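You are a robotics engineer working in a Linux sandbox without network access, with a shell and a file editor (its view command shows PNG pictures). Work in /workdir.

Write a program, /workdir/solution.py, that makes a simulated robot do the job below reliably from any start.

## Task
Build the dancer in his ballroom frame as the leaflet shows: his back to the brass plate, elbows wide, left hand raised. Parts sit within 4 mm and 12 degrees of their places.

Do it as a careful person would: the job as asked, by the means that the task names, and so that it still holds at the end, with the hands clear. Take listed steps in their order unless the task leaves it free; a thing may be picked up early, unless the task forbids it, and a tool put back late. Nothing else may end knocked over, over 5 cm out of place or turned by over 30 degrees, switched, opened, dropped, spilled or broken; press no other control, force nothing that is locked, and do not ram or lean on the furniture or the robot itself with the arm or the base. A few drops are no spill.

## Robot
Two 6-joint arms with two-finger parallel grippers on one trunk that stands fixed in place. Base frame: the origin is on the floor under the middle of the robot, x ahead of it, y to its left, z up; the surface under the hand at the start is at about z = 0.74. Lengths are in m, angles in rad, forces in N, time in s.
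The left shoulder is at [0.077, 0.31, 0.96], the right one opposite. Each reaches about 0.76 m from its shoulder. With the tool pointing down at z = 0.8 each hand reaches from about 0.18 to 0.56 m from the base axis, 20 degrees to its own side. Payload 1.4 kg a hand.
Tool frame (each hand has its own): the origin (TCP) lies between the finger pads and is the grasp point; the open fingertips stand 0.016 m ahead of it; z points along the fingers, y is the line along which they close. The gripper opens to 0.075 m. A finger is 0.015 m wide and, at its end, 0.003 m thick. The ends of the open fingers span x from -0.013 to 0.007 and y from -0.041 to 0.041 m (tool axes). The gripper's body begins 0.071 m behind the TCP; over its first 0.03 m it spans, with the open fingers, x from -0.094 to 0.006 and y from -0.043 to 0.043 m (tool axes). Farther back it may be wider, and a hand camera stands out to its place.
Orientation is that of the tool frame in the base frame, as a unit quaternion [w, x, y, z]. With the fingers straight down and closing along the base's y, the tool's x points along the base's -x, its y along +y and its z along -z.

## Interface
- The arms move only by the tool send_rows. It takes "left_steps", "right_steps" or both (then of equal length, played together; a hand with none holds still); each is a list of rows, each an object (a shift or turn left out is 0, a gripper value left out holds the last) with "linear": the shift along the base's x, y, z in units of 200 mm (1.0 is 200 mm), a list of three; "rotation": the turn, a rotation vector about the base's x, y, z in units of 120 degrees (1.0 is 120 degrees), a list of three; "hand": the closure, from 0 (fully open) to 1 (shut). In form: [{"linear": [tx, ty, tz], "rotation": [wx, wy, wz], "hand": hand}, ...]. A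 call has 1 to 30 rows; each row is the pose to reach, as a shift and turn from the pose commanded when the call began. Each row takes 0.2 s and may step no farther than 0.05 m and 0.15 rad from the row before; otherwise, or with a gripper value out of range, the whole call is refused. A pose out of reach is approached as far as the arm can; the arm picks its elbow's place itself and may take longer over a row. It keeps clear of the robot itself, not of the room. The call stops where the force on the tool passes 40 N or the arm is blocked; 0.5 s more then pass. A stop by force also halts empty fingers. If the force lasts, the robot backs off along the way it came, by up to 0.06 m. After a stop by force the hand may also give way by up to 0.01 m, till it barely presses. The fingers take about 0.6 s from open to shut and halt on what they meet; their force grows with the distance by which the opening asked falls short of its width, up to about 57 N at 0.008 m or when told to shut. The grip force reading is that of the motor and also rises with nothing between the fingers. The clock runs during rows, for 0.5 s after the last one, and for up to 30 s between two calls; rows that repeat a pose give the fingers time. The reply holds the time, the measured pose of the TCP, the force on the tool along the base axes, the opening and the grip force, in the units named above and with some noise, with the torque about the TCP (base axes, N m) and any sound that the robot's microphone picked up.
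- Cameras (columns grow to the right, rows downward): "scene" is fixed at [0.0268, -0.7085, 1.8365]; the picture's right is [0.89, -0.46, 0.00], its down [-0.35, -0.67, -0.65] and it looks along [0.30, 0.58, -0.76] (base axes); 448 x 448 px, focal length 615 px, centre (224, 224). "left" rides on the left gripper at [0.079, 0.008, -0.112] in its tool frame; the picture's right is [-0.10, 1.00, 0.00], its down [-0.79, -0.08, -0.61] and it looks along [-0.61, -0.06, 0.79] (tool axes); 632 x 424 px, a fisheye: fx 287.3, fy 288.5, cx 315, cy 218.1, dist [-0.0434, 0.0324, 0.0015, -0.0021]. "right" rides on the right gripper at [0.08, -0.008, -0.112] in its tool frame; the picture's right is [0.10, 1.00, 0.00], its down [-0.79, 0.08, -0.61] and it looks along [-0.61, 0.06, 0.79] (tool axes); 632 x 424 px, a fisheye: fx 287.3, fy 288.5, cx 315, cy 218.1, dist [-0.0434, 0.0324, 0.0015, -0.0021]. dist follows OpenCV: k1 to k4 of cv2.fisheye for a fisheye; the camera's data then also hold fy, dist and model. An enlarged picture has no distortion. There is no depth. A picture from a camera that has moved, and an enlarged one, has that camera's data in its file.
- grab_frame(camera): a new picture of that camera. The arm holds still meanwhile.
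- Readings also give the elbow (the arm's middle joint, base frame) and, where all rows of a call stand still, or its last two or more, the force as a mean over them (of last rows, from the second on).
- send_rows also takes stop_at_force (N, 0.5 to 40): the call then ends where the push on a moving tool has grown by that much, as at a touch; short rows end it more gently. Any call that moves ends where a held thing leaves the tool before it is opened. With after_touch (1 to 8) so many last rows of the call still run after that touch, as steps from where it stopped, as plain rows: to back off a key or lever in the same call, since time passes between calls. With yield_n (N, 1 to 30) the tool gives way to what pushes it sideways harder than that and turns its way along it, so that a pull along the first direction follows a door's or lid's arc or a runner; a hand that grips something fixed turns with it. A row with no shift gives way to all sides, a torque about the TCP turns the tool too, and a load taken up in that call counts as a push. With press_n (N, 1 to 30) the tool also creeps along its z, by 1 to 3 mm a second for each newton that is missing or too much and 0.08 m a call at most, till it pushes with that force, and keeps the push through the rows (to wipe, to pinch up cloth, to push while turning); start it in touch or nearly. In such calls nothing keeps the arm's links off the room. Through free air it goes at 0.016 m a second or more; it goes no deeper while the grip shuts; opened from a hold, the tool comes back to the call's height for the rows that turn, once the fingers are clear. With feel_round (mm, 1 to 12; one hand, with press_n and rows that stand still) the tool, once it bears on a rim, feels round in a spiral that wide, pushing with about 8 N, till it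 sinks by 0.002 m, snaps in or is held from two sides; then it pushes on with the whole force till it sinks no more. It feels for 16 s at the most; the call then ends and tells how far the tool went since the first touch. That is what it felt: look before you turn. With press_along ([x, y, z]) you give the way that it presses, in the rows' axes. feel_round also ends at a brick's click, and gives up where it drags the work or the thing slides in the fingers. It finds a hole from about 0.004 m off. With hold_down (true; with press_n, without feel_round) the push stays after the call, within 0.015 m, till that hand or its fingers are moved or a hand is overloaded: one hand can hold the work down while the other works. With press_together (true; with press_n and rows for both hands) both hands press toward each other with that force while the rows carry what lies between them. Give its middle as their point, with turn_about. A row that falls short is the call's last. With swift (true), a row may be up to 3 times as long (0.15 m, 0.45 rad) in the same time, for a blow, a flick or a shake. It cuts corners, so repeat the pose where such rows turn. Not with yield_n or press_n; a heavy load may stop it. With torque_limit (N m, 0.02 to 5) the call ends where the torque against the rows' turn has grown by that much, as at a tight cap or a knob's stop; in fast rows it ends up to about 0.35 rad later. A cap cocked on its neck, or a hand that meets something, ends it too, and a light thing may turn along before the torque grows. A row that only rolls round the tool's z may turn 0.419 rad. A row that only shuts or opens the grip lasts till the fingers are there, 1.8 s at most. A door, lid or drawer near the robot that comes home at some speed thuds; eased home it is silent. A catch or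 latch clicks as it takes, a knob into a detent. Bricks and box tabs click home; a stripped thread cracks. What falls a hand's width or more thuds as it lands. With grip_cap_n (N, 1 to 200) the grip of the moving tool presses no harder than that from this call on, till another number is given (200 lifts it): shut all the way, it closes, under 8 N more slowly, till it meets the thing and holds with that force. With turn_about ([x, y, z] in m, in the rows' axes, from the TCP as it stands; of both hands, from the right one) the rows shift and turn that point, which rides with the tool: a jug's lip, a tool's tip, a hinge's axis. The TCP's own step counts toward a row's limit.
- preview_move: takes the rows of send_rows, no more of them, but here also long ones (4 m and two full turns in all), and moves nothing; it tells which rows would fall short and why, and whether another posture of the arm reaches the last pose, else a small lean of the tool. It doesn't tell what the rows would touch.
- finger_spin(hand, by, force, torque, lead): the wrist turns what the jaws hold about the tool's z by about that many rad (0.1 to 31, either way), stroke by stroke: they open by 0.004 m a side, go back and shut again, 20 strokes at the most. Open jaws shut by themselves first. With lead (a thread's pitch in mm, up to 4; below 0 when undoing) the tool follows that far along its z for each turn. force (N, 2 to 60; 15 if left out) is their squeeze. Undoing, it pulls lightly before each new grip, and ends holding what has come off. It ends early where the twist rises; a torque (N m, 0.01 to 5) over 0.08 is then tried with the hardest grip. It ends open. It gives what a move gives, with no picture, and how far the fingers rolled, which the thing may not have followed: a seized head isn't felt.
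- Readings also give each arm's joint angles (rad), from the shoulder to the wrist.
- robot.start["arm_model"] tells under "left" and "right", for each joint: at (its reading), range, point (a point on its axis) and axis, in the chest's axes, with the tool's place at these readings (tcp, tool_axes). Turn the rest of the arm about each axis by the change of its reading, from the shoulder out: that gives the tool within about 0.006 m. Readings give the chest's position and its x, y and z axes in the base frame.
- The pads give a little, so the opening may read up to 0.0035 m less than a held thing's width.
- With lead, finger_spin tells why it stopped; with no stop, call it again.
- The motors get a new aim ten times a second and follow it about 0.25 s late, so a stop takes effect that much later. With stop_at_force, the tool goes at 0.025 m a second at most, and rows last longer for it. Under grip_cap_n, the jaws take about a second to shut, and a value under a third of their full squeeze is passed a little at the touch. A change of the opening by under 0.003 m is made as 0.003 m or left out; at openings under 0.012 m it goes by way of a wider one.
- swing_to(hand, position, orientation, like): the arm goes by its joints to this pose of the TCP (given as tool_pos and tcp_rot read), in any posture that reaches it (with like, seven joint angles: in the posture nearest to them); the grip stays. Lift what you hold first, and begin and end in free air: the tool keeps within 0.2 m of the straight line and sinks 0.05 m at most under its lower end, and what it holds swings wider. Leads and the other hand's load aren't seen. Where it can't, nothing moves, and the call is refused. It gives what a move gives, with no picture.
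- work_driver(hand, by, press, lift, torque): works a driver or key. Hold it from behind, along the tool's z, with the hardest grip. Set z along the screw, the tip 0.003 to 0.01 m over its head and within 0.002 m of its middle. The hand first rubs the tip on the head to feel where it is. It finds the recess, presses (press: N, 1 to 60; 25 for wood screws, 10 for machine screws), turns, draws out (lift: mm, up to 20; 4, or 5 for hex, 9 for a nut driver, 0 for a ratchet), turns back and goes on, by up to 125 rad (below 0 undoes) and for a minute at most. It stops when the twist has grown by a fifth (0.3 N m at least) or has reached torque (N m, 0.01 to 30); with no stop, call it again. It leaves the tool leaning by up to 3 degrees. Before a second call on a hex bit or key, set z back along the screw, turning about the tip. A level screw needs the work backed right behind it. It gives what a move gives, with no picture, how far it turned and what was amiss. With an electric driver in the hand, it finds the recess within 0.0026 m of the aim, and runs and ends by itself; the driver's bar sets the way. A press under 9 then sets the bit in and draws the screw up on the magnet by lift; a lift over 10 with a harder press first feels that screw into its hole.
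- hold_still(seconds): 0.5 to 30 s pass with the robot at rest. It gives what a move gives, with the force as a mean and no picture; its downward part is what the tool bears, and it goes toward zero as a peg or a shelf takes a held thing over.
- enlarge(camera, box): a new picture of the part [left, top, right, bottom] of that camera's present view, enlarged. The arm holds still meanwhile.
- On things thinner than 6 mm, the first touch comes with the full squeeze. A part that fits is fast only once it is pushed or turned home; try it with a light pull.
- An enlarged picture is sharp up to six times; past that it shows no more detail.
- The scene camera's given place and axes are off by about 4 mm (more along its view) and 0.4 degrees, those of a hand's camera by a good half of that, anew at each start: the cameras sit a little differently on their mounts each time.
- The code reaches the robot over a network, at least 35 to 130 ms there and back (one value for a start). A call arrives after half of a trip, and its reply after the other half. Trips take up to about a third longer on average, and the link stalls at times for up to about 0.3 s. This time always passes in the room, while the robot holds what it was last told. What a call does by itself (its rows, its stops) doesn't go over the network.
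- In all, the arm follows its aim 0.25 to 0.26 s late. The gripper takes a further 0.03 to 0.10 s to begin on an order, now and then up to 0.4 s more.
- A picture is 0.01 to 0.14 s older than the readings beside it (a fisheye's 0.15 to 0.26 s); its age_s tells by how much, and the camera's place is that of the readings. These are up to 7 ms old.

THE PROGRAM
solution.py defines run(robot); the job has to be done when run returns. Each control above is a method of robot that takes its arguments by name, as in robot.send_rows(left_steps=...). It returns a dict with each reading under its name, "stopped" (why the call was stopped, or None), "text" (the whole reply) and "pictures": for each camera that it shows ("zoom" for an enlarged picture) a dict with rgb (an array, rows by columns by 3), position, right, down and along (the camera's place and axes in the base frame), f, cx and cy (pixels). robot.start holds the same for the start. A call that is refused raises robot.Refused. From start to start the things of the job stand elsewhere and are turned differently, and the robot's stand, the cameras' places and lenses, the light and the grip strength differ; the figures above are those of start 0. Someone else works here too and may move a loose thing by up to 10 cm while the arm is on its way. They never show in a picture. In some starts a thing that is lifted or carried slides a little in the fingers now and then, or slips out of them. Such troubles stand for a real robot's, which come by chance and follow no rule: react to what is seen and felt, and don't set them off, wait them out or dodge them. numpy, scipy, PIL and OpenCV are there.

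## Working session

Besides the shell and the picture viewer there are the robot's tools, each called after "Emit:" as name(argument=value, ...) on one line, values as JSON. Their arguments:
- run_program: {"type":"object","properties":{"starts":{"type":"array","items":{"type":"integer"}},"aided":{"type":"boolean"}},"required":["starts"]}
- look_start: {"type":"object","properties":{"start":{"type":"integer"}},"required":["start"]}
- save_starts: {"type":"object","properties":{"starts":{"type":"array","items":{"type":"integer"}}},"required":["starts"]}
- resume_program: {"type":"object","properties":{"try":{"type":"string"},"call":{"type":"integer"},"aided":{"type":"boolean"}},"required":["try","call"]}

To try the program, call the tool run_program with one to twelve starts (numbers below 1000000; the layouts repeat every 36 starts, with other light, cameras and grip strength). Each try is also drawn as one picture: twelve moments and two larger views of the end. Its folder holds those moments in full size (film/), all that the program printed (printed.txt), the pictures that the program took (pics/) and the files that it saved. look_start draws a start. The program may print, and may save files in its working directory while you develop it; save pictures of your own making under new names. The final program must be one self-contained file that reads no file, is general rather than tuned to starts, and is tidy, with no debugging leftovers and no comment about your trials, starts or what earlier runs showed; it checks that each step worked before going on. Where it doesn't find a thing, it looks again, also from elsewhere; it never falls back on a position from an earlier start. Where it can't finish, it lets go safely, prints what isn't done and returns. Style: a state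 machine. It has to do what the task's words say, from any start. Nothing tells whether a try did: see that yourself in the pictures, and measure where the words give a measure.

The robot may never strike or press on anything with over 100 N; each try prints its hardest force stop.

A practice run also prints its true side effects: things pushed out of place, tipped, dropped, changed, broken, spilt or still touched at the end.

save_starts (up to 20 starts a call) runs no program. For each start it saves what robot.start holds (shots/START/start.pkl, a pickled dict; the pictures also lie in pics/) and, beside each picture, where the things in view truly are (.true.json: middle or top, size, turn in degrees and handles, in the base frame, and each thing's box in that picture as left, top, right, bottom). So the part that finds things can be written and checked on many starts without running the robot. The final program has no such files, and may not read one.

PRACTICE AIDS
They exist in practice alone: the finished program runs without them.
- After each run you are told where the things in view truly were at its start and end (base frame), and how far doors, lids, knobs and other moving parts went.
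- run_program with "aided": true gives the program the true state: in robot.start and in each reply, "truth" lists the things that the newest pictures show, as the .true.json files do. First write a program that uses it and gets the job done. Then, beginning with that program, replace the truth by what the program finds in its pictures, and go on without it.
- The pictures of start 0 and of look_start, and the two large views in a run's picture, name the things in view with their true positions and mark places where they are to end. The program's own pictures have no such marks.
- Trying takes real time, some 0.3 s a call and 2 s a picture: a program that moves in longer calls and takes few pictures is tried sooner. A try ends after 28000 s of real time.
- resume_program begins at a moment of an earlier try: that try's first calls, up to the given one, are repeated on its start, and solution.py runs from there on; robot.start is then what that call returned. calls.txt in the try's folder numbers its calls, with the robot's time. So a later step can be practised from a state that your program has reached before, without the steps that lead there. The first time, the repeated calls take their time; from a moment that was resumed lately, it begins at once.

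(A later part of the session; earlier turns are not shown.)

```bash
cd /workdir/dev; cat j_find.py
```

```text
from i_match import *


# ---------------------------------------------------------------- finding the things of the job

KIT = ['shoe', 'shoe', 'shin', 'shin', 'thigh', 'thigh', 'pelvis', 'waist ring', 'waist ring', 'chest', 'left scapula',
       'right scapula', 'upper arm', 'upper arm', 'raised forearm', 'level forearm', 'raised hand', 'level hand', 'neck ring', 'head']
KIT_AREA, WHOLE_AREA = np.array([(-0.17, -0.47), (0.23, 0.47)]), np.array([(-0.17, -0.58), (0.34, 0.58)])    # table axes
# Where things that haven't been found yet may be: parts, the plinth and the leaflet.
UNKNOWN = [Shape(block(GREY, (-220, 300), (-520, 520), (100, 110))), Shape(block(GREY, (-200, 200), (-200, 200), (110, 170))),
           Shape(Piece([ring([(140, 0), (300, 0), (450, 265), (290, 265)], y, axis=1) for y in (-520, -10)], PAPER))]


ROUND = ('shin', 'thigh', 'neck ring')    # only the hole tells how these are turned


def variants(kind):
    """Moves, in a part's own axes, after which it looks much the same."""
    shape = SHAPES[kind]
    yaws = (0,) if kind in ROUND + ('pelvis', 'waist ring', 'left scapula', 'right scapula') else (0, np.pi)
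    flips = (0,) if kind in ('pelvis', 'waist ring', 'left scapula', 'right scapula', 'chest', 'raised hand') else (0, np.pi)
    return [pose(about(2, yaw) @ about(0, flip), shape.middle) @ pose(position=-shape.middle) for flip in flips for yaw in yaws]


def keyed(kind, T, pictures):
    """The pose of a part, turned about its hole as the pictures show that hole where its outline tells little."""
    for _ in range(2 if kind in ROUND + ('head', 'raised forearm', 'raised hand') else 0):
        yaw = hole_turn(SHAPES[kind], T, pictures)
        if yaw is not None and (kind in ROUND or abs(yaw) < 20 * DEG):
            T = T @ pose(about(2, yaw))
    return T


class Finder:
    """Finds the table, the plinth, the leaflet and the parts."""

    def __init__(self, room):
        self.room, self.plinth_lost = room, True
        self.greys = {arm: [] for arm in room.arms}

    def explain(self, pictures, without=()):
        """Masks what is known already."""
        room, space = self.room, self.room.space()
        for picture in pictures:
            things = [(t.shape, t.pose) for t in room.things
                      if t.kind != 'mat' and t not in without and picture.may_show(t.shape, t.pose)]
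            points = picture.explain(things, TABLE_HEIGHT + MAT_HEIGHT / 2)
            local = apply(inverse(room.table.T), points)[..., :2]
            on_table = ((local > TABLE_LOW + 0.01) & (local < TABLE_HIGH - 0.01)).all(-1)
            margin = 4 if picture.fisheye is None else 1
            picture.bare = ndimage.binary_erosion(picture.open, iterations=margin, border_value=1) \
                & on_table & (np.abs(space.off_mats(points)) > 8 * MM)

    def best_of(self, kind, shape, pictures, poses, reach):
        """Fits a large thing from several rough poses; gives the best fit's support and pose."""
        blockers = [(t.shape, t.chain) for t in self.room.things if t.kind not in ('mat', kind)]
        found = []
        for T in poses:
            node = Node(T, [0.02, 0.02, 0.002, 0.004, 0.004, 0.15])
            fit = Fit([(picture, [(shape, [node])], blockers) for picture in pictures if picture.may_show(shape, T)], ladder(reach))
            share, count = fit.support()
            found.append((share * min(count / 100, 1), flat(node.T)))
            fit.undo()
        return max(found, key=lambda item: item[0])

    def find_table(self, pictures):
        """Places the table by its green mats; tells whether they were there."""
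        room = self.room
        poses = flat_poses(pose(position=TABLE_HEIGHT * EZ), np.arange(0.22, 0.6, 0.008), np.arange(-0.06, 0.32, 0.008))
        points = np.concatenate([apply(mat.T, MAT.skin(0.02)[0][::3]) for mat in room.mats])
        for picture in pictures:
            picture.explain([(BEAM, np.eye(4))], TABLE_HEIGHT)
        room.table.T = poses[scan(pictures, poses, points, GREEN, np.ones(len(points))).argmax()]
        return min([self.anchor(arm, picture) for arm, picture in zip(room.arms, pictures)]) > 0.3

    def green_shift(self, picture):
        """The level move that takes the mats to where a picture shows their green."""
        rims = [ring(np.concatenate([np.linspace(a, b, 9, endpoint=False) for a, b in zip(corners, np.roll(corners, 1, 0))]), MAT_HEIGHT)
                for corners in (square(*MAT_HALF + more) for more in np.array([-40, -20, -6, 6, 20]) * MM)]
        points = np.concatenate([apply(mat.pose, np.concatenate(rims)) for mat in self.room.mats])
        foot, steps = flat(picture.pose), np.arange(-10, 11) * 7 * MM
        moves = flat_poses(foot, steps, steps, np.arange(-3, 4) * 0.035) @ inverse(foot)
        shift, angle = gap(moves @ foot, foot)
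        self.explain([picture])
        scores = scan([picture], moves, points, GREEN, np.tile(np.repeat([1, 1, 1, -1, -1], len(rims[0])), 2))
        seen = picture.open_at(picture.project(apply(moves, points))).sum(1)
        return moves[(scores / (seen + 40) - 0.3 * shift - 0.1 * angle).argmax()]

    def anchor(self, arm, picture):
        """Fits the mats, and with them the hand, to a whole picture; gives their support. Where they fit badly,
        the hand is doubted, and a fit that begins from where their green shows is tried too."""
        room, doubt = self.room, np.diag(Hand.SPREAD ** 2) / 8

        def support(nudges=()):
            fit = room.belief.propose(room.views([picture], room.mats), 0.015, nudges=nudges)
            share, count = fit.support()
            fit.undo()
            return share * min(count / 80, 1)

        plain, nudges = support(), []
        if plain < 0.65:
            nudges = [(arm.hand, inverse(self.green_shift(picture)) @ arm.tool)]
            room.belief.loosen(arm.hand, doubt)
            print('   anchor',arm.side,'%.2f %.2f'%(plain,support(nudges)),(nudges[0][1]-arm.tool)[:2,3]*1000) #DBG
            if support(nudges) < max(plain + 0.1, 0.45):
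                room.belief.loosen(arm.hand, -doubt)
                nudges = []
        verdict = room.observe([picture], room.mats + room.stands, 0.015, nudges=nudges)
        return max(verdict[mat] or 0 for mat in room.mats)

    def learn_grey(self, arm, picture):
        """Learns the table's colour in the arm's camera from a whole picture."""
        self.explain([picture])
        points = flat_poses(self.room.table.T, np.arange(-0.18, 0.18, 0.01), np.arange(-0.55, 0.55, 0.01))[:, :3, 3]
        pixels = picture.project(points[self.room.space().off_mats(points) > 0.015])
        pixels = pixels[picture.open_at(pixels)]
        if len(pixels) > 50:
            self.greys[arm].append(picture.sample(pixels[None], 1)[0] + arm.grey)
            arm.grey[:] = np.median(np.concatenate(self.greys[arm]), 0)

    def find_plinth(self, pictures):
        """The plinth's pose, from its brown top and its brass plate, or None."""
        self.explain(pictures, [self.room.plinth])
        x, y = grid(np.linspace(-96, 96, 13), np.linspace(-78, 78, 11))
        plate = np.linspace(-45, 45, 8)
        points = np.stack([np.append(x, plate), np.append(y, 0 * plate - 49), np.full(len(x) + 8, 16)], 1) * MM
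        inside = (np.abs(x) < 70) & (np.abs(y) < 55)
        outside = (np.abs(x) > 90) | (np.abs(y) > 70)
        paints, weights = np.repeat([BROWN, BRASS], [len(x), 8]), np.append(inside - 0.7 * outside, np.full(8, 4))
        poses = flat_poses(self.room.table.T, np.arange(-0.17, 0.2, 0.015), np.arange(-0.17, 0.18, 0.015))
        core = np.linalg.norm(points[:, :2], axis=1) < 0.06
        start = poses[scan(pictures, poses, points[core], BROWN, np.ones(core.sum())).argmax()]
        near = np.arange(-0.04, 0.041, 0.01)
        poses = flat_poses(start, near, near, np.arange(40) * 9 * DEG)
        share, T = self.best_of('plinth', PLINTH, pictures, poses[np.argsort(-scan(pictures, poses, points, paints, weights))[:3]], 0.015)
        plate_seen = scan(pictures, T[None], points[-8:], BRASS, np.ones(8))[0]
        return T if share > 0.4 and plate_seen > 1 else None

    def find_leaflet(self, pictures):
        """The leaflet's pose, from the white rim of its board, or None."""
        self.explain(pictures, [self.room.leaflet])
        up, across = np.linspace(8, 290, 12), np.linspace(-200, 200, 16)
        rims = [(np.concatenate([up, up, 0 * across + inset]), np.concatenate([0 * up + 212 - inset, 0 * up - 212 + inset, across]))
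                for inset in (8, -12)]
        along, y = np.concatenate(rims, 1)
        points = np.stack([along * 0.5, y, along * 0.866], 1) * MM
        poses = flat_poses(self.room.table.T, np.arange(0.14, 0.35, 0.01), np.arange(-0.34, -0.18, 0.01), np.arange(-18, 19, 3) * DEG)
        scores = scan(pictures, poses, points, PAPER, np.repeat([1, -0.6], len(y) // 2))
        share, T = self.best_of('leaflet', LEAFLET, pictures, poses[np.argsort(-scores)[:4]], 0.02)
        return T if share > 0.35 else None

    def sweep(self, arm, low, high, sides=3):
        """Enlarged and whole pictures that show the table between two corners (table axes) from several sides."""
        room = self.room
        cells = flat_poses(room.table.T, *[np.arange(a, b + 0.01, 0.04) for a, b in zip(low, high)])[:, :3, 3] + 0.02 * EZ
        cells = cells[cells[:, 0] > 0.172]
        near = np.linalg.norm(cells[:, None] - cells, axis=-1) < 0.1
        need, seen, pictures = np.full(len(cells), sides), [np.zeros_like(cells)], []
        for _ in range(5 * sides):
            for thing in filter(None, [room.basket, room.leaflet, room.plinth]):
                need[thing.shape.depth(apply(inverse(thing.pose), cells - 0.018 * EZ)) < 5 * MM] = 0
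            wants = near @ need.clip(0) ** 2 * (need > 0)
            if not wants.any() or (pictures and wants.max() < 3):
                break
            k = wants.argmax()
            wanted, before = near[k] & (need > 0), need.copy()
            earlier = np.array(seen)[:, k]
            if room.visit(arm, cells[wanted], 0.34, lambda ways: 3 * (0.85 - ways[:, 2]).clip(0) + crowding(ways, earlier, 0.5)):
                pictures.append(self.take_stock(arm, pictures))
                frame = pictures[-1]
                rays = frame.pose[:3, 3] - cells
                ways = unit(rays)
                good = frame.open_at(frame.project(cells)) & (ways[:, 2] > 0.6) & (np.linalg.norm(rays, axis=1) < 0.55) \
                    & (ways @ frame.pose[:3, 2] < -0.72) & (np.sum(np.array(seen) * ways, -1).max(0) < np.cos(0.25))
                while (counts := (near & good & (need > 0)).sum(1) * (1 + 0.5 * wanted)).max() > 3:
                    group = near[counts.argmax()] & good & (need > 0)
                    pictures.append(room.keep(room.snap(arm, (cells[group].min(0) + cells[group].max(0)) / 2, 0.24), arm))
                    shown = good & pictures[-1].contains(pictures[-1].project(cells), 40)
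                    seen.append(ways * shown[:, None])
                    need, good = need - shown, good & ~shown & ~group
            if (need == before)[wanted].mean() > 0.5:
                need -= wanted & (need == before)
        return pictures

    def shows_plinth(self, picture):
        """Whether the plinth's place is in plain view."""
        room = self.room
        points = apply(room.plinth.pose, ring(np.transpose(grid(*np.linspace(-PLINTH_HALF, PLINTH_HALF, 6).T)), PLINTH_HEIGHT + 1 * MM))
        covers = [(thing.shape, thing.pose) for thing in room.parts]
        shown = picture.contains(picture.project(points), 10) & ~picture.hidden(points, covers)
        return shown.mean() > 0.55 and unit(picture.pose[:3, 3] - points.mean(0))[2] > 0.4

    def look_at_plinth(self, arm):
        corners = apply(self.room.plinth.pose, ring(square(*PLINTH_HALF), PLINTH_HEIGHT + 1 * MM))
        if self.room.visit(arm, corners, 0.3, lambda ways: 3 * np.abs(ways[:, 2] - 0.7)):
            self.take_stock(arm, [])

    def take_stock(self, arm, earlier):
        """Takes a whole picture, which also tells of the hand, the plinth and the leaflet."""
        room = self.room
        picture = room.snap(arm)
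        self.learn_grey(arm, picture)
        self.anchor(arm, picture)
        room.observe([picture], arm.fingers, 3 * MM)
        seen = room.plinth is not None and (room.track(room.plinth, [picture]) if self.shows_plinth(picture) else None)
        if seen is False or (seen is None and self.plinth_lost):
            T = self.find_plinth([picture])
            room.plinth = room.replace(room.plinth, 'plinth', PLINTH, T)
            seen = T is not None and room.track(room.plinth, [picture])
        self.plinth_lost = self.plinth_lost if seen is None else not seen
        frames = [p for p in earlier if p.fisheye is not None][-2:] + [picture]
        if room.leaflet is None or room.track(room.leaflet, [picture]) is False:
            room.leaflet = room.replace(room.leaflet, 'leaflet', LEAFLET, self.find_leaflet(frames))
        self.explain([picture])
        return room.keep(picture, arm)

    def survey(self):
        """Finds the table and all that is on it."""
        room = self.room
        pictures = [arm.frame() for arm in room.arms]
        for arm, picture in zip(room.arms, pictures):
            room.observe([picture], arm.fingers, 3 * MM)
        if not self.find_table(pictures):
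            self.look_for_table()
        self.comb(*KIT_AREA)

    def look_for_table(self):
        room = self.room
        for attempt in range(3):
            for arm in room.arms:
                arm.follow([REST[arm.side] * [1 - 0.6 * attempt, 1, 1, 1.2, 1, 1]])
            if self.find_table([room.snap(arm) for arm in room.arms]):
                return
        raise Setback('the table is not to be seen')

    @property
    def missing(self):
        """The kinds of the parts whose places aren't known."""
        kinds = list(KIT)
        for part in self.room.parts:
            kinds.remove(part.kind)
        return kinds

    def comb(self, low, high):
        """Looks over the table between two corners (table axes), checks the parts known there, and finds missing ones."""
        room, pictures = self.room, []
        low, high = np.clip([low, high], *WHOLE_AREA)
        unknown = UNKNOWN[:1] + UNKNOWN[1:2] * self.plinth_lost + UNKNOWN[2:] * (room.leaflet is None)
        if room.plinth:
            room.dismiss(room.arms[0])
            room.dismiss(room.arms[1])
        try:
            room.unknown = [Thing('unknown', shape, np.eye(4), room.table) for shape in unknown]
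            for arm, (a, b) in zip(room.arms, ((max(low[1], 0.03), high[1]), (low[1], min(high[1], -0.03)))):
                if a < b:
                    room.park(arm.other)
                    pictures += self.sweep(arm, (low[0], a), (high[0], b))
        finally:
            room.unknown = []
        if pictures:
            self.check(pictures)
            self.search(pictures, self.missing, low - (0.015, 0.05), high + 0.05)

    def check(self, pictures):
        """Forgets the loose parts that the pictures don't show in their places."""
        room = self.room
        for part in room.loose:
            if any(picture.may_show(part.shape, part.pose) for picture in pictures):
                self.explain(pictures, [part])
                chosen = self.clearest(pictures, part.middle * [1, 1, 0] + (TABLE_HEIGHT + MAT_HEIGHT) * EZ, part.shape.radius)
                if len(chosen) > 2 and self.match(part, part.pose, chosen, 0.8).share < 0.5:
                    print('   gone',part.kind,part.middle*1000) #DBG
                    room.remove(part)

    def match(self, part, T, pictures, play, space=None):
        """A known part fitted to pictures from a pose."""
        blockers = [(t.shape, t.chain) for t in self.room.things if t.kind != 'mat' and t is not part]
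        return Match(part.shape, T, pictures, blockers, space, play)

    def spots(self, pictures, kinds, low, high, attempt):
        """For each kind, the places between two corners (table axes) where such a part is likeliest."""
        room, cell = self.room, 3 * MM
        axes = [np.arange(a, b, cell) for a, b in zip(low, high)]
        ground = flat_poses(room.table.T, *axes)[:, :3, 3]
        ground[:, 2] = room.space().ground(ground, 0)
        levels = np.array([6, 16, 32, 55]) * MM
        volume = evidence(pictures, (ground + levels[:, None, None] * EZ).reshape(-1, 3)).reshape(4, len(axes[0]), len(axes[1]), -1)
        behind = apply(inverse(room.leaflet.pose), ground) if room.leaflet else -ground
        volume[:, ((ground[:, 0] < 0.16) | ((behind[:, 0] > 0) & (np.abs(behind[:, 1]) < 0.21))).reshape(volume.shape[1:3])] = 0
        found = {}
        for kind in dict.fromkeys(kinds):
            shape = SHAPES[kind]
            own = np.isin(PART_PAINTS, [piece.colour for piece in shape.pieces if piece.radius > 0.3 * shape.radius])
            layers = volume[..., own].sum(-1)
            plan = ndimage.gaussian_filter(layers[:2].sum(0) + 0.7 * layers[2:].sum(0), shape.radius / 4 / cell)
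            peaks = np.flatnonzero((plan == ndimage.maximum_filter(plan, int(shape.radius / cell / 2) * 2 + 1)) & (plan > 0.12))
            rivals = sum(SHAPES[other].pieces[0].colour == shape.pieces[0].colour for other in kinds)
            found[kind] = ground[peaks[np.argsort(-plan.ravel()[peaks])[:rivals + 3 + 2 * attempt]]]
        return found

    def clearest(self, pictures, spot, radius, count=4):
        """The pictures that show a place best, from differing sides."""
        points = spot + np.concatenate([ring(oval(radius, radius, count=8), z) for z in (0.004, radius)]) * [0.7, 0.7, 1]
        ways = unit(np.array([picture.pose[:3, 3] for picture in pictures]) - spot)
        worth = np.array([picture.open_at(picture.project(points)).mean() ** 2
                          * min(picture.scale(apply(inverse(picture.pose), spot)) / 2000, 1) for picture in pictures])
        chosen = []
        while len(chosen) < count and worth.max() > 0.08:
            k = worth.argmax()
            chosen.append(pictures[k])
            worth *= (np.arccos((ways @ ways[k]).clip(-1, 1)) / 0.3).clip(0.1, 1)
            worth[k] = 0
        return chosen

    def search(self, pictures, kinds, low, high):
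        """Looks for parts of these kinds between two corners; adds those that it finds to the room."""
        room, kinds = self.room, list(kinds)
        for attempt in range(4 if kinds else 0):
            self.explain(pictures, [room.plinth] if attempt > 1 else [])
            space = room.space()
            blockers = [(t.shape, t.chain) for t in room.things if t.kind != 'mat']
            matches = []
            for kind, spots in self.spots(pictures, kinds, low, high, attempt).items():
                shape, rough = SHAPES[kind], []
                for spot in spots:
                    chosen = self.clearest(pictures, spot, shape.radius)
                    lifts = np.arange(0, 9 if attempt < 2 else 50, 4) * MM
                    rough += [(*guess, chosen) for guess in guesses(shape, chosen, spot, space, lifts, 4)] if chosen else []
                rough.sort(key=lambda guess: -guess[0])
                matches += [(kind, Match(shape, T, chosen, blockers, space)) for _, T, chosen in rough[:(6 + 3 * attempt) * kinds.count(kind)]]
            new = []
            for kind, match in sorted(matches, key=lambda item: -item[1].score):
                least = 0.64 - 0.035 * attempt - 0.07 * (kind == 'head')
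                if kind in kinds and match.share > least and match.score > 0 and not any(overlap(match.shape, match.T, t) for t in new):
                    match = self.polish(kind, match, space)
                    new.append(room.add(kind, match.shape, keyed(kind, match.T, match.pictures), PLAY))
                    print('   found',kind,'attempt',attempt,'share %.2f'%match.share,new[-1].middle*1000) #DBG
                    kinds.remove(kind)
            room.parts += new
            if not kinds:
                break

    def examine(self, part, pictures, moves):
        """Settles the pose of a part from pictures of this moment; False if it isn't there.
        moves: other poses to try, in its own axes."""
        if not pictures:
            return False
        room, holder = self.room, self.room.holder(part)
        fingers = [finger for arm in room.arms for finger in arm.fingers]
        self.explain(pictures, [part])
        room.observe(pictures, fingers, 3 * MM)
        space = None if holder else room.space(without=[part])
        matches = [self.match(part, part.pose, pictures, 0.25, space)]
        matches += [self.match(part, part.pose @ move, pictures, 0.8, space) for move in moves]
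        pivot = holder.tool if holder else pose(about(0, np.pi / 2), part.middle)
        spread = np.array([3 * MM, 0, 3 * MM, 0.15, 0.3, 0.15] if holder else [4 * MM, 0, 4 * MM, 0.05, 0.3, 0.05])
        widths = [] if part.carrier is room.plinth else [0.7, 1, 1.6] if holder else [0.7, 1]
        for width, enough in zip(widths, (0.65, 0.6, 0.6)):
            if max(match.share for match in matches) < enough:
                matches += [self.match(part, pivot @ untwist(slide) @ inverse(pivot) @ part.pose, pictures, 1.0, space)
                            for slide in room.random.normal(size=(12, 6)) * spread * width]
        best = max(matches, key=lambda match: match.score + 0.04 * abs(match.score) * matches[:2].count(match) * (1 + (match is matches[0])))
        print('   examine',len(pictures),part.kind,' '.join(f'{m.share:.2f}/{m.score:.0f}' for m in matches[:6]),len(matches),f'best {best.share:.2f}','moved',twist(inverse(part.pose)@best.T)*1000) #DBG
        if best.share < 0.45:
            return False
        room.assume(part, best.T if part.carrier is room.plinth else keyed(part.kind, best.T, pictures), part.carrier)
        return (room.observe(pictures, [part] + fingers, 2.5 * MM)[part] or 0) > 0.4

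    def polish(self, kind, match, space):
        """Tries the poses that look much like a match."""
        tried = [Match(match.shape, match.T @ move, match.pictures, match.blockers, space, 0.6) for move in variants(kind)]
        return max(tried + [match], key=lambda m: m.score)


def crowding(ways, earlier, width):
    """A cost for directions of view that lie near earlier ones."""
    return 2 * (1 - np.arccos((ways @ np.reshape(earlier, (-1, 3)).T).clip(-1, 1)) / width).clip(0).sum(1)


def overlap(shape, T, thing):
    """Whether a shape in a pose takes up the room of a thing."""
    points = apply(inverse(thing.pose) @ T, shape.skin(shape.radius / 8)[0])
    back = apply(inverse(T) @ thing.pose, thing.shape.skin(thing.shape.radius / 8)[0])
    return max((thing.shape.distance(points) < 1 * MM).mean(), (shape.distance(back) < 1 * MM).mean()) > 0.08
```

```bash
cd /workdir/dev; cat h_room.py e_belief.py
```

```text
from g_arm import *


# ---------------------------------------------------------------- the room: looking and getting about

def sphere(count):
    k = np.arange(count) + 0.5
    z, around = 1 - 2 * k / count, k * np.pi * (3 - 5 ** 0.5)
    return np.stack([np.sqrt(1 - z * z) * np.cos(around), np.sqrt(1 - z * z) * np.sin(around), z], 1)


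def passing(points):
    """How near to the origin the straight line between each two of the points passes."""
    products = points @ points.T
    own = np.diag(products)[:, None]
    lengths = own + own.T - 2 * products + 1e-9
    share = ((own - products) / lengths).clip(0, 1)
    return np.sqrt((own - 2 * share * (own - products) + share ** 2 * lengths).clip(0))


# How well a pose is known: across and along the upright (for a grip, the line of the fingers), in tilt and about it.
PLAY, GRIP_PLAY, SEAT_PLAY = (1.5 * MM, 1.5 * MM, 0.05, 0.05), (2 * MM, 0.7 * MM, 0.04, 0.08), (0.5 * MM, 1 * MM, 0.02, 0.04)
OPEN = 17 * MM    # the clearance that quick moves need
REST = {'left': np.array([0.7, -0.45, 0.2, 1.2, 0, 0]), 'right': np.array([-0.7, -0.45, 0.2, 1.2, 0, 0])}
RAISED = np.array([(-0.45, 0.2, 1.2), (-0.45, -0.1, 1.1), (-0.3, -0.5, 1), (0, -0.6, 0.6)])    # shoulder, elbow and wrist of high postures


class Room:
    """Both arms and everything that they know of."""

    def __init__(self, robot):
        self.robot, self.belief, self.random = robot, Belief(), np.random.default_rng(0)
        self.arms = [Arm(robot, side, self.belief) for side in ('left', 'right')]
        self.arms[0].other, self.arms[1].other = self.arms[::-1]
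        self.table = Estimate(pose(position=(0.4, 0.13, TABLE_HEIGHT)))
        self.belief.restart(self.table, np.diag(np.square([0.1, 0.1, 1e-4, 2e-4, 2e-4, 0.01])))
        self.mats = [self.add('mat', MAT, shifted(self.table.T, side * MAT_OFFSET * EY), (6 * MM, 1e-4, 2e-4, 0.025), self.table)
                     for side in (1, -1)]
        self.stands = [Thing('stands', shape, np.eye(4), mat) for shape, mat in zip(STANDS, self.mats)]
        self.basket = Thing('basket', BASKET, np.eye(4), self.table)
        self.beam = Thing('beam', BEAM, np.eye(4))
        self.leaflet = self.plinth = None
        self.parts, self.unknown, self.lost = [], [], []

    def holder(self, part):
        return next((arm for arm in self.arms if arm.held is part), None)

    @property
    def things(self):
        found = [thing for thing in (self.leaflet, self.plinth) if thing]
        return self.mats + self.stands + [self.basket, self.beam] + found + self.parts

    @property
    def loose(self):
        return [part for part in self.parts if part.carrier is not self.plinth]

    def remove(self, part):
        self.parts.remove(part)
        self.lost.append(part.middle)
        self.belief.forget(part)

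    def mat_near(self, point):
        return self.mats[int(point[1] < self.table.T[1, 3])]

    def add(self, kind, shape, T, play, carrier=None):
        carrier = carrier or self.mat_near(T[:3, 3])
        thing = Thing(kind, shape, inverse(carrier.pose) @ T, carrier)
        self.belief.restart(thing, thing.scatter(*play))
        return thing

    def assume(self, part, T, carrier):
        """Takes a part to be in about this pose, whatever was known before."""
        part.put(T, carrier)
        held = isinstance(carrier, Hand)
        self.belief.restart(part, part.scatter(*GRIP_PLAY, carrier.T[:3, 1]) if held else part.scatter(*PLAY))

    # ------------------------------------------------------------ looking

    def snap(self, arm, point=None, width=None):
        """A whole picture, or an enlarged one around a point."""
        picture, other = arm.frame() if point is None else arm.zoom(point, width), arm.other
        picture.blockers += [(finger.shape, finger.chain) for finger in other.fingers]
        picture.blockers += [(shape, [Node(T)]) for shape, T in other.outline(other.tool)[2:] if picture.may_show(shape, T)]
        return picture

    def views(self, pictures, things):
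        """For each picture, those of the things that it may show, and what else may hide them."""
        views = []
        for picture in pictures:
            near = [thing for thing in dict.fromkeys(self.things + things) if picture.may_show(thing.shape, thing.pose)]
            views.append((picture, [(t.shape, t.chain) for t in near if t in things],
                          [(t.shape, t.chain) for t in near if t not in things and t.kind != 'mat']))
        return views

    def observe(self, pictures, things, reach, count=160, least=0.25, nudges=()):
        """Fits things to pictures and learns from those whose contours are there. Gives each one's support,
        or None where too little of it is in view. nudges: estimates, with poses for the fit to begin from."""
        verdict = dict.fromkeys(things)
        while things and pictures:
            fit = self.belief.propose(self.views(pictures, things), reach, count, nudges)
            for thing in things:
                share, points = fit.support(thing)
                verdict[thing] = share if points >= 12 else None
            absent = [thing for thing in things if verdict[thing] is not None and verdict[thing] < least]
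            if not absent:
                self.belief.accept(fit)
                break
            fit.undo()
            things = [thing for thing in things if thing not in absent]
        return verdict

    def track(self, thing, pictures):
        """Learns from a loose thing in pictures, and follows it if it has shifted a little.
        Tells whether it is there, or gives None where too little of its place is in view."""
        for shift in (0, 0.01):
            self.belief.loosen(thing, thing.scatter(shift, 0, 0, 10 * shift))
            share = self.observe(pictures, [thing], 5 * MM + 2 * shift, least=0.45)[thing]
            if share is None or share >= 0.45:
                return share and True
        return False

    def replace(self, old, kind, shape, T):
        """Puts a large thing at a new pose, if there is one."""
        if T is None:
            return old
        if old is None:
            return self.add(kind, shape, T, (4 * MM, 0.2 * MM, 0.001, 0.03), self.table)
        old.put(T, self.table)
        self.belief.restart(old, old.scatter(4 * MM, 0.2 * MM, 0.001, 0.03))
        return old

    def keep(self, picture, arm):
        """Fixes a picture to the table as it is now, for use after the arm has gone on."""
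        if self.plinth:
            picture.blockers.append((PLINTH, self.plinth.chain))
        return picture.freeze(self.mats[self.arms.index(arm)])

    # ------------------------------------------------------------ getting about

    def space(self, arm=None, without=(), extra=()):
        """What an arm has to keep clear of; without an arm, the room alone."""
        hands = [a.hand for a in self.arms if arm is None or a is arm]
        obstacles = [(t.shape, t.pose) for t in self.things + self.unknown if t not in without and t.carrier not in hands]
        floors = [mat.pose for mat in self.mats], self.plinth and self.plinth.pose
        if arm is None:
            return Space(obstacles + list(extra), *floors)
        other = arm.other
        obstacles += hand_outline(other.tool, other.opening)
        return Space(obstacles + list(extra), *floors, ball_centres(other.side, solve_joints(other.side, other.tool)))

    def clearance(self, arm, space, tools):
        """How far the arm, as it is now and with what it holds, would keep from everything."""
        out = np.minimum(space.hand_clear(tools, arm.opening), space.arm_clear(arm.side, tools))
        return out if arm.held is None else np.minimum(out, space.clear(arm.held.shape, tools @ arm.held.T))

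    def way_out(self, arm, tool, space):
        """The pose in the open that is safest to reach in a straight line from a tool pose, or the one nearest to that."""
        start = self.clearance(arm, space, tool[None])[0]
        best = 100 * max(OPEN - start, 0), tool
        ways = np.concatenate([[EZ, -tool[:3, 2]], sphere(50)[:35]])
        costs, least = np.zeros(len(ways)), min(slack(arm.hand.joints(tool)), 0.04) - 0.01
        for distance in np.arange(5, 180, 5) * MM:
            if not len(ways) or costs.min() >= best[0]:
                break
            tools = pose(tool[:3, :3], tool[:3, 3] + ways * distance)
            clear = self.clearance(arm, space, tools)
            costs += 5 * MM * (1 + 3 * np.exp(-(clear - min(start, 0)) / (3 * MM)))
            costs[(clear < min(start, 4 * MM) - 1.2 * MM) | (slack(arm.hand.joints(tools, rough=True)) < least)] = np.inf
            total = costs + 100 * (OPEN - clear).clip(0)
            if total.min() < best[0]:
                best = total.min(), tools[total.argmin()]
            ways, costs = ways[costs < best[0]], costs[costs < best[0]]
        return best[1]

    def route(self, arm, goal, space, margin=OPEN + 1 * MM):
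        """Stops (joint readings) on a way to a tool pose that is free by the margin, or None."""
        ends, rest = np.stack([arm.tool, goal]), REST[arm.side]
        lifts = np.array([0.03, 0.06, 0.1, 0.16, 0.24])[:, None]
        near = [pose(T[:3, :3], T[:3, 3] + lifts * way) for T in ends
                for way in (EZ, -T[:3, 2], unit(BASE[arm.side] + 0.3 * EZ - T[:3, 3]))]
        q = arm.hand.joints(np.concatenate([ends] + near))
        mixed = q[0] + self.random.random((60, 1)) * (q[1] - q[0])
        mixed[:, 1:4] += self.random.random((60, 1)) * (RAISED[1] - mixed[:, 1:4])
        beside = q[:2, None] + self.random.normal(size=(2, 20, 6)) * 0.2
        raised = [[end[0], *posture, *share * end[4:]] for end in q[:2] for posture in RAISED for share in (0, 1)]
        q = np.concatenate([q, mixed + self.random.normal(size=(60, 6)) * 0.18, *beside, raised, [rest]])
        tools = arm.hand.true(q)
        clear = self.clearance(arm, space, tools)
        keep = (slack(q) > 0.03) & (clear > min(clear[:2].min(), margin) + 4 * MM)
        keep[:2] = True
        q, tools = q[keep], tools[keep]
        shifts, turns = gap(tools[:, None], tools)
        rows = np.maximum(np.maximum(shifts / 0.045, turns / 0.14), np.abs(q[:, None] - q).max(-1) / 0.14) + 3
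        costs, checked = rows.copy(), set()
        for _ in range(200):
            before = dijkstra(costs, indices=0, return_predecessors=True)[1]
            if before[1] < 0:
                return None
            path = [1]
            while path[0]:
                path.insert(0, before[path[0]])
            for a, b in zip(path, path[1:]):
                if (a, b) not in checked:
                    leg = np.linspace(q[a], q[b], int(rows[a, b] * 4))
                    on_way = arm.hand.true(leg)
                    shift, angle = gap(on_way[:, None], ends)
                    needed = (clear[:2] - 4 * MM + 0.1 * (shift + 0.05 * angle)).min(1).clip(max=margin)
                    spare = self.clearance(arm, space, on_way) - needed
                    if spare.min() < 0:
                        costs += 2 * (costs > 0) * np.exp(-(passing(q - leg[spare.argmin()]) / 0.25) ** 2)
                        costs[a, b] = costs[b, a] = 0
                        break
                    checked.add((a, b))
            else:
                return q[path[1:]]
        return None

    def withdraw(self, arm):
        """Takes a hand into the open."""
        tool = self.way_out(arm, arm.tool, self.space(arm))
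        if gap(tool, arm.tool)[0] > 1 * MM:
            arm.glide(tool, 8 * MM)

    def travel(self, arm, goal, make_way=True):
        """Takes an arm to a tool pose, or to the open before it. The other arm makes way where it has to;
        where there is only a narrow way, the arm goes slowly."""
        self.withdraw(arm)
        for attempt, (margin, pace) in enumerate([(18 * MM, 1), (18 * MM, 1), (13 * MM, 0.5), (10 * MM, 0.3)]):
            space = self.space(arm)
            blocked = self.clearance(arm, space, goal[None]) < np.minimum(self.clearance(arm, self.space(), goal[None]), OPEN) - 2 * MM
            stops = None if make_way and blocked[0] and not attempt else self.route(arm, self.way_out(arm, goal, space), space, margin)
            if stops is not None:
                return arm.follow(stops, pace if arm.held is None else 0.8 * pace)
            if make_way:
                self.dismiss(arm.other)
        raise Setback(f'no free way for the {arm.side} arm')

    def park(self, arm):
        if np.abs(arm.hand.q - REST[arm.side]).max() > 0.1:
            self.travel(arm, arm.hand.true(REST[arm.side]), make_way=False)

    def dismiss(self, arm):
        """Parks an arm; where the other one bars its way, that one goes first."""
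        try:
            self.park(arm)
        except Setback:
            self.park(arm.other)
            self.park(arm)

    def viewpoints(self, arm, points, distance, dislike, space, covers):
        """Tool poses, best first, from which the arm's camera sees the points past the covers.
        dislike: the cost of each direction from the points to the camera."""
        count, target = 6000, points.mean(0)
        ways = sphere(count * 2)[:int(count * 1.15)][self.random.permutation(int(count * 1.15))[:count]]
        far, roll = self.random.uniform(0.9, 1.9, count), self.random.uniform(0, 2 * np.pi, count)
        up, aside = self.random.uniform(12, 30, count) * DEG, self.random.uniform(-20, 20, count) * DEG
        axes = frame(-ways, [0.3, 0.9, 0.1]) @ about(2, roll) @ about(1, aside) @ about(0, -up)
        tools = pose(axes, target + ways * (distance * far)[:, None]) @ inverse(arm.camera)
        q = arm.hand.joints(tools, rough=True)
        cost = dislike(ways) + 1.5 * np.abs(far - 1) + 0.3 * np.abs(q - arm.hand.q).max(1) + np.abs(up - 18 * DEG) + 0.5 * np.abs(aside)
        cost[(slack(q) < 0.06) | (tools[:, 2, 3] < TABLE_HEIGHT + 0.035)] = np.inf
        order = np.argsort(cost)[:min(400, np.isfinite(cost).sum())]
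        found = []
        for batch in np.array_split(order, 8):
            for k in batch[self.clearance(arm, space, tools[batch]) > OPEN + 2 * MM] if len(batch) else ():
                eye = (tools[k] @ arm.camera)[:3, 3]
                own = [(finger.shape, tools[k] @ finger.T) for finger in arm.fingers]
                found.append((cost[k] + 4 * hidden(points, eye, covers + own).mean(), k))
                if len(found) >= 25:
                    break
            if len(found) >= 25:
                break
        return [(cost, tools[k]) for cost, k in sorted(found)[:4]]

    def visit(self, arm, points, distance, dislike, work=(), subject=None):
        """Takes an arm's camera to where it sees the points; tells whether there was such a place.
        work: tool poses that the other arm is about to take; the view is meant for the first."""
        self.withdraw(arm)
        other = arm.other
        covers = [(t.shape, t.pose) for t in self.things if t.kind != 'mat' and t.carrier is not arm.hand and t is not subject]
        covers += other.outline(work[0] if len(work) else other.tool)
        later = self.space(arm, extra=[item for tool in work for item in other.outline(tool)])
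        space = self.space(arm) if len(work) else later
        for _, tool in self.viewpoints(arm, points, distance, dislike, later, covers):
            stops = self.route(arm, tool, space)
            if stops is not None:
                arm.follow(stops)
                return True
        return False
from d_parts import *


# ---------------------------------------------------------------- what the robot believes

class Estimate(Node):
    """A pose whose uncertainty the belief keeps, in the room or on a carrier (table, plinth or hand)."""
    carrier = None

    @property
    def chain(self):
        return (self.carrier.chain if self.carrier else []) + [self]

    @property
    def pose(self):
        return chained(self.chain)

    def sensitivity(self):
        return np.eye(6)

    def correct(self, change):
        self.T = self.T @ untwist(change)


class Hand(Estimate):
    """Where a tool truly is. It differs from the reading by an offset and a sag in each joint, by a fixed twist,
    by a small twist that holds only near the present posture, and by a twist of the arm's base."""
    SPREAD = np.array([.012, .02, .02, .045, .045, .045] + [.05] * 5 + [.004] * 6 + [.001] * 3 + [.004] * 3
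                      + [.007, .004, .004, .008, .02, .001])
    LOCAL = slice(17, 23)

    def __init__(self, side):
        super().__init__(np.eye(4))
        self.side, self.errors, self.q = side, np.zeros(len(self.SPREAD)), np.zeros(6)

    def loads(self, q):
        """The lever (m) with which the weight of the arm bends each joint."""
        frames = links(self.side, q)
        weight_at = (frames[6] @ [-0.04, 0, -0.12, 1])[..., :3]
        return np.stack([np.sum(cross(EZ, weight_at - frames[j][..., :3, 3]) * frames[j][..., :3, JOINT_AXES[j]], -1)
                         for j in range(6)], -1)

    def bend(self, q):
        return self.errors[:6] + np.append(0, self.errors[6:11]) * self.loads(q)

    def tip(self):
        return untwist(self.errors[11:17] + self.errors[self.LOCAL])

    def stand(self):
        base = pose(position=BASE[self.side])
        return base @ untwist(self.errors[23:]) @ inverse(base)

    def true(self, q):
        return self.stand() @ forward(self.side, q + self.bend(q)) @ self.tip()

    def joints(self, T, rough=False):
        """The joint readings at which the tool truly has these poses."""
        q = solve_joints(self.side, inverse(self.stand()) @ T @ inverse(self.tip()))
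        if rough:
            return q - self.bend(self.q)
        return q - self.bend(q - self.bend(q - self.bend(q)))

    def sensitivity(self):
        back = np.kron(np.eye(2), self.T[:3, :3].T)
        by_joint = back @ jacobian(self.side, self.q + self.bend(self.q), self.T[:3, 3])
        by_base = np.eye(6)
        by_base[:3, 3:] = cross(np.eye(3), self.T[:3, 3] - BASE[self.side]).T
        return np.hstack([by_joint, (by_joint * self.loads(self.q))[:, 1:], np.eye(6), np.eye(6), back @ by_base])

    def correct(self, change):
        self.errors += change
        self.T = self.true(self.q)


class Thing(Estimate):
    """A rigid thing."""

    def __init__(self, kind, shape, T, carrier=None):
        super().__init__(T)
        self.kind, self.shape, self.carrier = kind, shape, carrier

    @property
    def middle(self):
        return apply(self.pose, self.shape.middle)

    def put(self, T, carrier):
        """Sets the thing's pose in the room, and lets it ride on a carrier from now on."""
        self.T, self.carrier = inverse(carrier.pose) @ T, carrier

    def scatter(self, shift, lift, tilt, yaw, up=EZ):
        """The covariance, in own axes, of a play about the thing's middle: across and along a direction in the room."""
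        back = self.pose[:3, :3].T @ frame(up, [0.8, 0.5, 0.33])
        carry = np.block([[back, cross(np.eye(3), self.shape.middle) @ back], [np.zeros((3, 3)), back]])
        return carry * np.square([shift, shift, lift, tilt, tilt, yaw]) @ carry.T


class Belief:
    """A Kalman filter over both hands, both camera mounts and all things."""

    def __init__(self):
        self.slots, self.P = {}, np.zeros((0, 0))

    def restart(self, estimate, covariance):
        """Makes an estimate independent of all others."""
        if estimate not in self.slots:
            self.slots[estimate] = slice(len(self.P), len(self.P) + len(covariance))
            self.P = block_diag(self.P, covariance)
        s = self.slots[estimate]
        self.P[s] = self.P[:, s] = 0
        self.P[s, s] = covariance

    def loosen(self, estimate, covariance):
        s = self.slots[estimate]
        self.P[s, s] += covariance

    def forget(self, estimate):
        s = self.slots.pop(estimate)
        size = s.stop - s.start
        self.P = np.delete(np.delete(self.P, s, 0), s, 1)
        self.slots = {e: t if t.start < s.start else slice(t.start - size, t.stop - size) for e, t in self.slots.items()}

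    def moved(self, hand, q):
        """Takes a new joint reading; the farther the arm went, the less of its local error stays."""
        way = np.abs(q - hand.q).max()
        keep = np.exp(-way / 1.2 - min(20 * way, 0.08))
        s = np.arange(len(self.P))[self.slots[hand]][Hand.LOCAL]
        self.P[s] *= keep
        self.P[:, s] *= keep
        self.P[s, s] += (1 - keep ** 2) * Hand.SPREAD[Hand.LOCAL] ** 2
        hand.errors[Hand.LOCAL] *= keep
        hand.q = q
        hand.T = hand.true(q)

    def relate(self, views):
        """The estimates that the views depend on, and how their poses follow the filter's state."""
        chains = [chain for picture, things, _ in views for chain in [picture.chain] + [c for _, c in things]]
        nodes = list(dict.fromkeys(node for chain in chains for node in chain if node in self.slots))
        A = np.zeros((6 * len(nodes), len(self.P)))
        for k, node in enumerate(nodes):
            A[6 * k:6 * k + 6, self.slots[node]] = node.sensitivity()
            node.expect(None)
        return nodes, A

    def propose(self, views, reach, count=160, nudges=()):
        """Fits the views. The fit has to be accepted or undone before anything else is done."""
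        nodes, A = self.relate(views)
        weight = np.linalg.inv(A @ self.P @ A.T + np.eye(len(A)) * 1e-10)
        for node, T in nudges:
            node.T = T
        fit = Fit(views, ladder(reach), count, (nodes, weight))
        fit.A = A
        return fit

    def accept(self, fit):
        n = len(fit.A)
        gain = self.P @ fit.A.T @ fit.weight[:n, :n]
        change = gain @ fit.offsets()[:n]
        self.P -= gain @ (np.linalg.inv(fit.weight[:n, :n]) - np.linalg.inv(fit.H)[:n, :n]) @ gain.T
        self.P = (self.P + self.P.T) / 2
        fit.undo()
        for estimate, s in self.slots.items():
            estimate.correct(change[s])
```

```bash
cd /workdir/dev; cat g_arm.py f_space.py
```

```text
from f_space import *


# ---------------------------------------------------------------- one arm

class Setback(Exception):
    """A step didn't work. The job then looks again and plans anew."""


def tool_reading(reply, side):
    w, x, y, z = reply[side + '_tcp_rot']
    return pose(Rotation.from_quat([x, y, z, w]).as_matrix(), reply[side + '_tool_pos'])


class Arm:
    """Moves one arm, and keeps its readings, its camera and what it holds."""
    ROCKING, STIFFNESS = np.array([11, 78, -28, 18, -16, 13]) * 1e-3, np.array([80, 80, 80, 10, 10, 10])    # rad, N m / rad

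    def __init__(self, robot, side, belief):
        self.robot, self.side, self.belief = robot, side, belief
        self.hand, self.mount = Hand(side), Estimate(np.eye(4))
        belief.restart(self.hand, np.diag(Hand.SPREAD ** 2))
        belief.restart(self.mount, np.diag(np.repeat([2 * MM, 0.004], 3) ** 2))
        self.fingers = [Thing('finger', FINGERS[s], np.eye(4), self.hand) for s in (1, -1)]
        self.held, self.other, self.shaken, self.sag = None, None, False, np.zeros(3)
        self.note(robot.start)
        self.aim = self.read
        self.grey = np.array([4.8, 0.04, -0.04], np.float32)    # the table's colour in this camera
        self.lens = Picture(robot.start['pictures'][side])
        self.camera = inverse(self.read) @ self.lens.read

    @property
    def tool(self):
        return self.hand.T

    def outline(self, tool):
        """The shapes, with their poses, that cover the arm and its hand in a tool pose."""
        centres = ball_centres(self.side, solve_joints(self.side, tool))
        return hand_outline(tool, self.opening) + [(RAILS, tool)] + list(zip(BALL_SHAPES, pose(position=centres)))

    def note(self, reply):
        self.opening = reply[self.side + '_opening']
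        for s, finger in zip((1, -1), self.fingers):
            finger.T = jaw(s, self.opening)
        self.read = tool_reading(reply, self.side)
        self.belief.moved(self.hand, solve_joints(self.side, self.read))

    def send(self, aims, opening=None, **options):
        """Plays commanded poses, one a row."""
        for part in np.split(aims, range(30, len(aims), 30)):
            turns = turn_vector(part[:, :3, :3] @ self.aim[:3, :3].T) / (120 * DEG)
            shifts = (part[:, :3, 3] - self.aim[:3, 3]) / 0.2
            grip = {} if opening is None else {'hand': float(np.clip(1 - opening / WIDEST, 0, 1))}
            rows = [dict(linear=shift.tolist(), rotation=rotation.tolist(), **grip) for shift, rotation in zip(shifts, turns)]
            try:
                reply = self.robot.send_rows(**{self.side + '_steps': rows}, **options)
            except self.robot.Refused as refusal:
                raise Setback(f'the {self.side} arm refused a move: {refusal}')
            self.note(reply)
            self.other.note(reply)
            self.aim, self.shaken = part[-1], True
            if reply['stopped'] or gap(self.aim, self.read)[0] > 0.03:
                self.aim = self.read
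                raise Setback(f'the {self.side} arm stopped short: {reply["stopped"]}')

    def rows_to(self, start, end, pace):
        """Poses along a straight line of the joints, which begins and ends gently."""
        fine = forward(self.side, np.linspace(start, end, 30))
        shifts, turns = gap(fine[1:], fine[:-1])
        rows = np.append(0, np.cumsum(np.maximum(shifts / 0.045, turns / 0.14) / pace + 1e-9))
        count = int(rows[-1]) + (3 if rows[-1] > 0.8 else 1)
        k = np.arange(count) + 0.5
        steps = np.minimum(np.minimum(k, count - k) / 2, 1)
        share = np.interp(np.cumsum(steps) / steps.sum() * rows[-1], rows, np.linspace(0, 1, 30))
        return forward(self.side, start + share[:, None] * (end - start))

    def follow(self, route, pace=1.0, opening=None):
        """Goes through joint readings."""
        route = [solve_joints(self.side, self.aim)] + list(route)
        self.sag *= 0.3
        self.send(np.concatenate([self.rows_to(a, b, pace) for a, b in zip(route, route[1:])]), opening)

    def rock(self, goal, pace, fade, lean=0):
        """Goes straight to a true pose, at a pace per row. The joints are rocked meanwhile by about what their friction
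        takes, so that they follow closely and give way softly. lean: what is added to the joints' aims."""
        shift, angle = gap(self.tool, goal)
        count = int(max(shift, 0.12 * angle) / pace) + 1
        rows = np.arange(count + len(fade))
        path = self.hand.joints(shifted(between(self.tool, goal, np.minimum((rows + 1) / count, 1)), self.sag))
        rocking = np.append(np.ones(count), fade) * (-1) ** rows[::-1] * (rows % 30 < 29)
        sizes = self.ROCKING * [1, max(self.hand.loads(path[-1])[1], 0.24), 1, 1, 1, 1]
        self.send(forward(self.side, path + lean + rocking[:, None] * sizes))
        open('glides.txt','a').write(repr((self.side,len(fade),count,*[np.round(v,4).tolist() for v in (self.hand.q,solve_joints(self.side,self.aim)-self.hand.q,self.tool[:3,3]-goal[:3,3],turn_vector(self.tool[:3,:3]@goal[:3,:3].T),self.sag,self.robot.last[self.side+'_ft_force'],self.robot.last[self.side+'_ft_torque'])]))+'\n') #DBG

    def glide(self, goal, pace=6 * MM, free=True):
        """Goes straight to a true pose. In free air, what is left of the way tells how the arm sags."""
        self.rock(goal, pace, [1, *np.linspace(1, 0.3, 10), 0])
        if free:
            self.sag = np.clip(self.sag + 0.4 * (goal - self.tool)[:3, 3].clip(-2 * MM, 2 * MM), -3.5 * MM, 3.5 * MM)

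    def press_down(self, goal, force, farthest):
        """Goes to a true pose while the held part presses straight down with a force; unless something stops it,
        that takes it 5 mm to the farthest distance lower."""
        levers = jacobian(self.side, self.hand.q, self.held.pose[:3, 3])[2]
        give = levers / self.STIFFNESS
        self.rock(goal, 1.5 * MM, [1, 1, 1, 0.6, 0], -give * np.clip(force, *np.array([5 * MM, farthest]) / (levers @ give)))

    def home_in(self, goal, tolerance, pace=6 * MM):
        """Glides through free air till the tool is that near to a pose."""
        for _ in range(4):
            shift, angle = gap(self.tool, goal)
            if max(shift, 0.08 * angle) < tolerance:
                break
            self.glide(goal, pace)

    def grip(self, opening, force=200):
        self.send(self.aim[None], opening, grip_cap_n=force)

    def picture(self, data):
        picture = Picture(data)
        picture.chain = [self.hand, Node(self.camera), self.mount, Node(np.eye(4), [0.4 * MM, 0.002])]
        picture.blockers = [(finger.shape, finger.chain) for finger in self.fingers] + [(RAILS, [self.hand])]
        picture.grey = self.grey
        return picture

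    def faces(self, point):
        seen = apply(inverse(self.tool @ self.camera), point)
        return bool(seen[2] > 0.6 * np.linalg.norm(seen) and self.lens.contains(self.lens.pixels(seen), 25))

    def settle(self):
        """Waits till the camera, whose pictures come late, has been at rest."""
        if self.shaken or self.other.shaken:
            reply = self.robot.hold_still(seconds=0.5)
            for arm in (self, self.other):
                arm.note(reply)
                arm.shaken = False

    def frame(self):
        self.settle()
        return self.picture(self.robot.grab_frame(camera=self.side)['pictures'][self.side])

    def zoom(self, point, width):
        """An enlarged picture that spans the width around a point of the room."""
        seen = apply(inverse(self.tool @ self.camera @ self.mount.T), point)
        rim = seen + ring(oval(width / 2, width / 2), 0) @ frame(seen, EX).T
        wanted = rim[:, :2] / rim[:, 2:].clip(0.2 * np.linalg.norm(seen))
        middle = self.lens.pixels(np.append((wanted.min(0) + wanted.max(0)) / 2, 1))
        for half in range(30, 200, 2):
            corners = np.clip(middle + square(half), 0, self.lens.size).astype(int)
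            rays = self.lens.rays(corners)
            if np.ptp(rays[:, :2] / rays[:, 2:], axis=0).max() > np.ptp(wanted, axis=0).max() and np.ptp(corners, axis=0).min() > 30:
                break
        self.settle()
        reply = self.robot.enlarge(camera=self.side, box=corners[2].tolist() + corners[0].tolist())
        return self.picture(reply['pictures']['zoom'])
from e_belief import *


# ---------------------------------------------------------------- free space

FAR = 25 * MM
BALL_LINKS = np.array([ball[0] for ball in BALLS])
BALL_CENTRES = np.array([[*np.multiply(ball[1], MM), 1] for ball in BALLS])
BALL_RADII = np.array([ball[2] for ball in BALLS]) * MM
BALL_SHAPES = [Shape(lathe(BLACK, [(-r, r * 0.4), (-r * 0.5, r * 0.9), (r * 0.5, r * 0.9), (r, r * 0.4)], count=8))
               for r in BALL_RADII / MM]


def ball_centres(side, q):
    frames = np.stack(links(side, q), -3)
    return np.einsum('...kij,kj->...ki', frames[..., BALL_LINKS, :3, :], BALL_CENTRES)


def jaw(side, opening):
    """The pose of a finger in its tool's axes."""
    return pose(position=np.multiply.outer(side * np.asarray(opening) / 2, EY))


def hand_outline(tool, opening):
    """The shapes of a hand, with their poses."""
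    return [(FINGERS[side], tool @ jaw(side, opening)) for side in (1, -1)] + [(PALM, tool)]


def beside(points, T, half):
    """How far points lie beside a level rectangle (negative over it)."""
    return (np.abs((points[..., :2] - T[:2, 3]) @ T[:2, :2]) - half).max(-1)


class Space:
    """The table top and a set of obstacles (shape and pose), and how far a hand keeps from them."""

    def __init__(self, obstacles, mats=None, plinth=None, balls=None):
        self.mats, self.plinth, self.balls = mats, plinth, balls
        self.bundles = np.concatenate([apply(T, shape.cloud()) for shape, T in obstacles]).astype(np.float32)
        self.centres = (self.bundles.min(1) + self.bundles.max(1)) / 2
        self.radii = np.linalg.norm(self.bundles - self.centres[:, None], axis=-1).max(1)
        self.tree = None

    def off_mats(self, points):
        return np.minimum(*[beside(points, T, MAT_HALF) for T in self.mats])

    def ground(self, points, border=2 * MM):
        """The height of the table, mat or plinth under points."""
        on_plinth = self.plinth is not None and beside(points, self.plinth, PLINTH_HALF) < -3 * MM
        return TABLE_HEIGHT + np.maximum(MAT_HEIGHT * (self.off_mats(points) < border), PLINTH_HEIGHT * on_plinth)

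    def above(self, shape, poses):
        """How high a shape keeps above the ground."""
        points = apply(poses, shape.hull)
        return (points[..., 2] - self.ground(points)).min(-1)

    def apart(self, shape, poses, limit=FAR):
        """The distance between a shape, in each of its poses, and the obstacles."""
        out = np.full(len(poses), limit)
        for first in range(0, len(poses), 100):
            back = inverse(poses[first:first + 100]).astype(np.float32)
            outside = (np.abs(apply(back, self.centres) - shape.middle) - shape.half).max(-1)
            which, bundle = np.nonzero(outside < self.radii + limit)
            if len(which):
                local = self.bundles[bundle] @ back[which, :3, :3].transpose(0, 2, 1) + back[which, None, :3, 3]
                np.minimum.at(out, first + which, shape.distance(local).min(1))
        return out

    def clear(self, shape, poses, limit=FAR):
        apart = self.apart(shape, poses, limit)
        return apart if self.mats is None else np.minimum(apart, self.above(shape, poses))

    def hand_clear(self, tools, opening, limit=FAR):
        """The clearance of a hand. Its body has to keep farther off than its fingers, which may come close to the table."""
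        jaws = [(SOLID_FINGERS[side], tools @ jaw(side, opening)) for side in (1, -1)]
        out = np.full(len(tools), limit)
        if self.mats is not None:
            out = np.min([out, self.above(PALM, tools) - 4 * MM] + [2.5 * self.above(*finger) + 0.5 * MM for finger in jaws], 0)
        for shape, poses, margin in [(*finger, 0) for finger in jaws] + [(PALM, tools, 4 * MM)]:
            k = out > -5 * MM
            out[k] = np.minimum(out[k], self.apart(shape, poses[k], limit + margin) - margin)
        return out

    def arm_clear(self, side, tools, others=None):
        """The clearance of the arm's links from the room, and of links and hand from the balls of the other arm."""
        others = self.balls if others is None else others
        self.tree = self.tree or cKDTree(self.bundles.reshape(-1, 3)[::2])
        balls = ball_centres(side, solve_joints(side, tools))
        centres, radii = balls[:, 3:], BALL_RADII[3:]
        apart = np.minimum(self.tree.query(centres, distance_upper_bound=0.1)[0], centres[..., 2] - TABLE_HEIGHT - MAT_HEIGHT)
        out = (apart - radii).min(1) - 8 * MM
        if others is not None:
            links_apart = np.linalg.norm(centres[:, :, None] - others, axis=-1) - radii[:, None] - BALL_RADII
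            local = apply(inverse(tools), others)
            hand_apart = np.minimum(PALM.depth(local), HAND_ROOM.depth(local)) - BALL_RADII
            out = np.minimum(out, np.minimum(links_apart.min((1, 2)), hand_apart.min(1)) - 15 * MM)
        own = apply(inverse(tools), balls[:, :5])
        return np.minimum(out, (np.minimum(PALM.depth(own), HAND_ROOM.depth(own)) - BALL_RADII[:5]).min(1))
```

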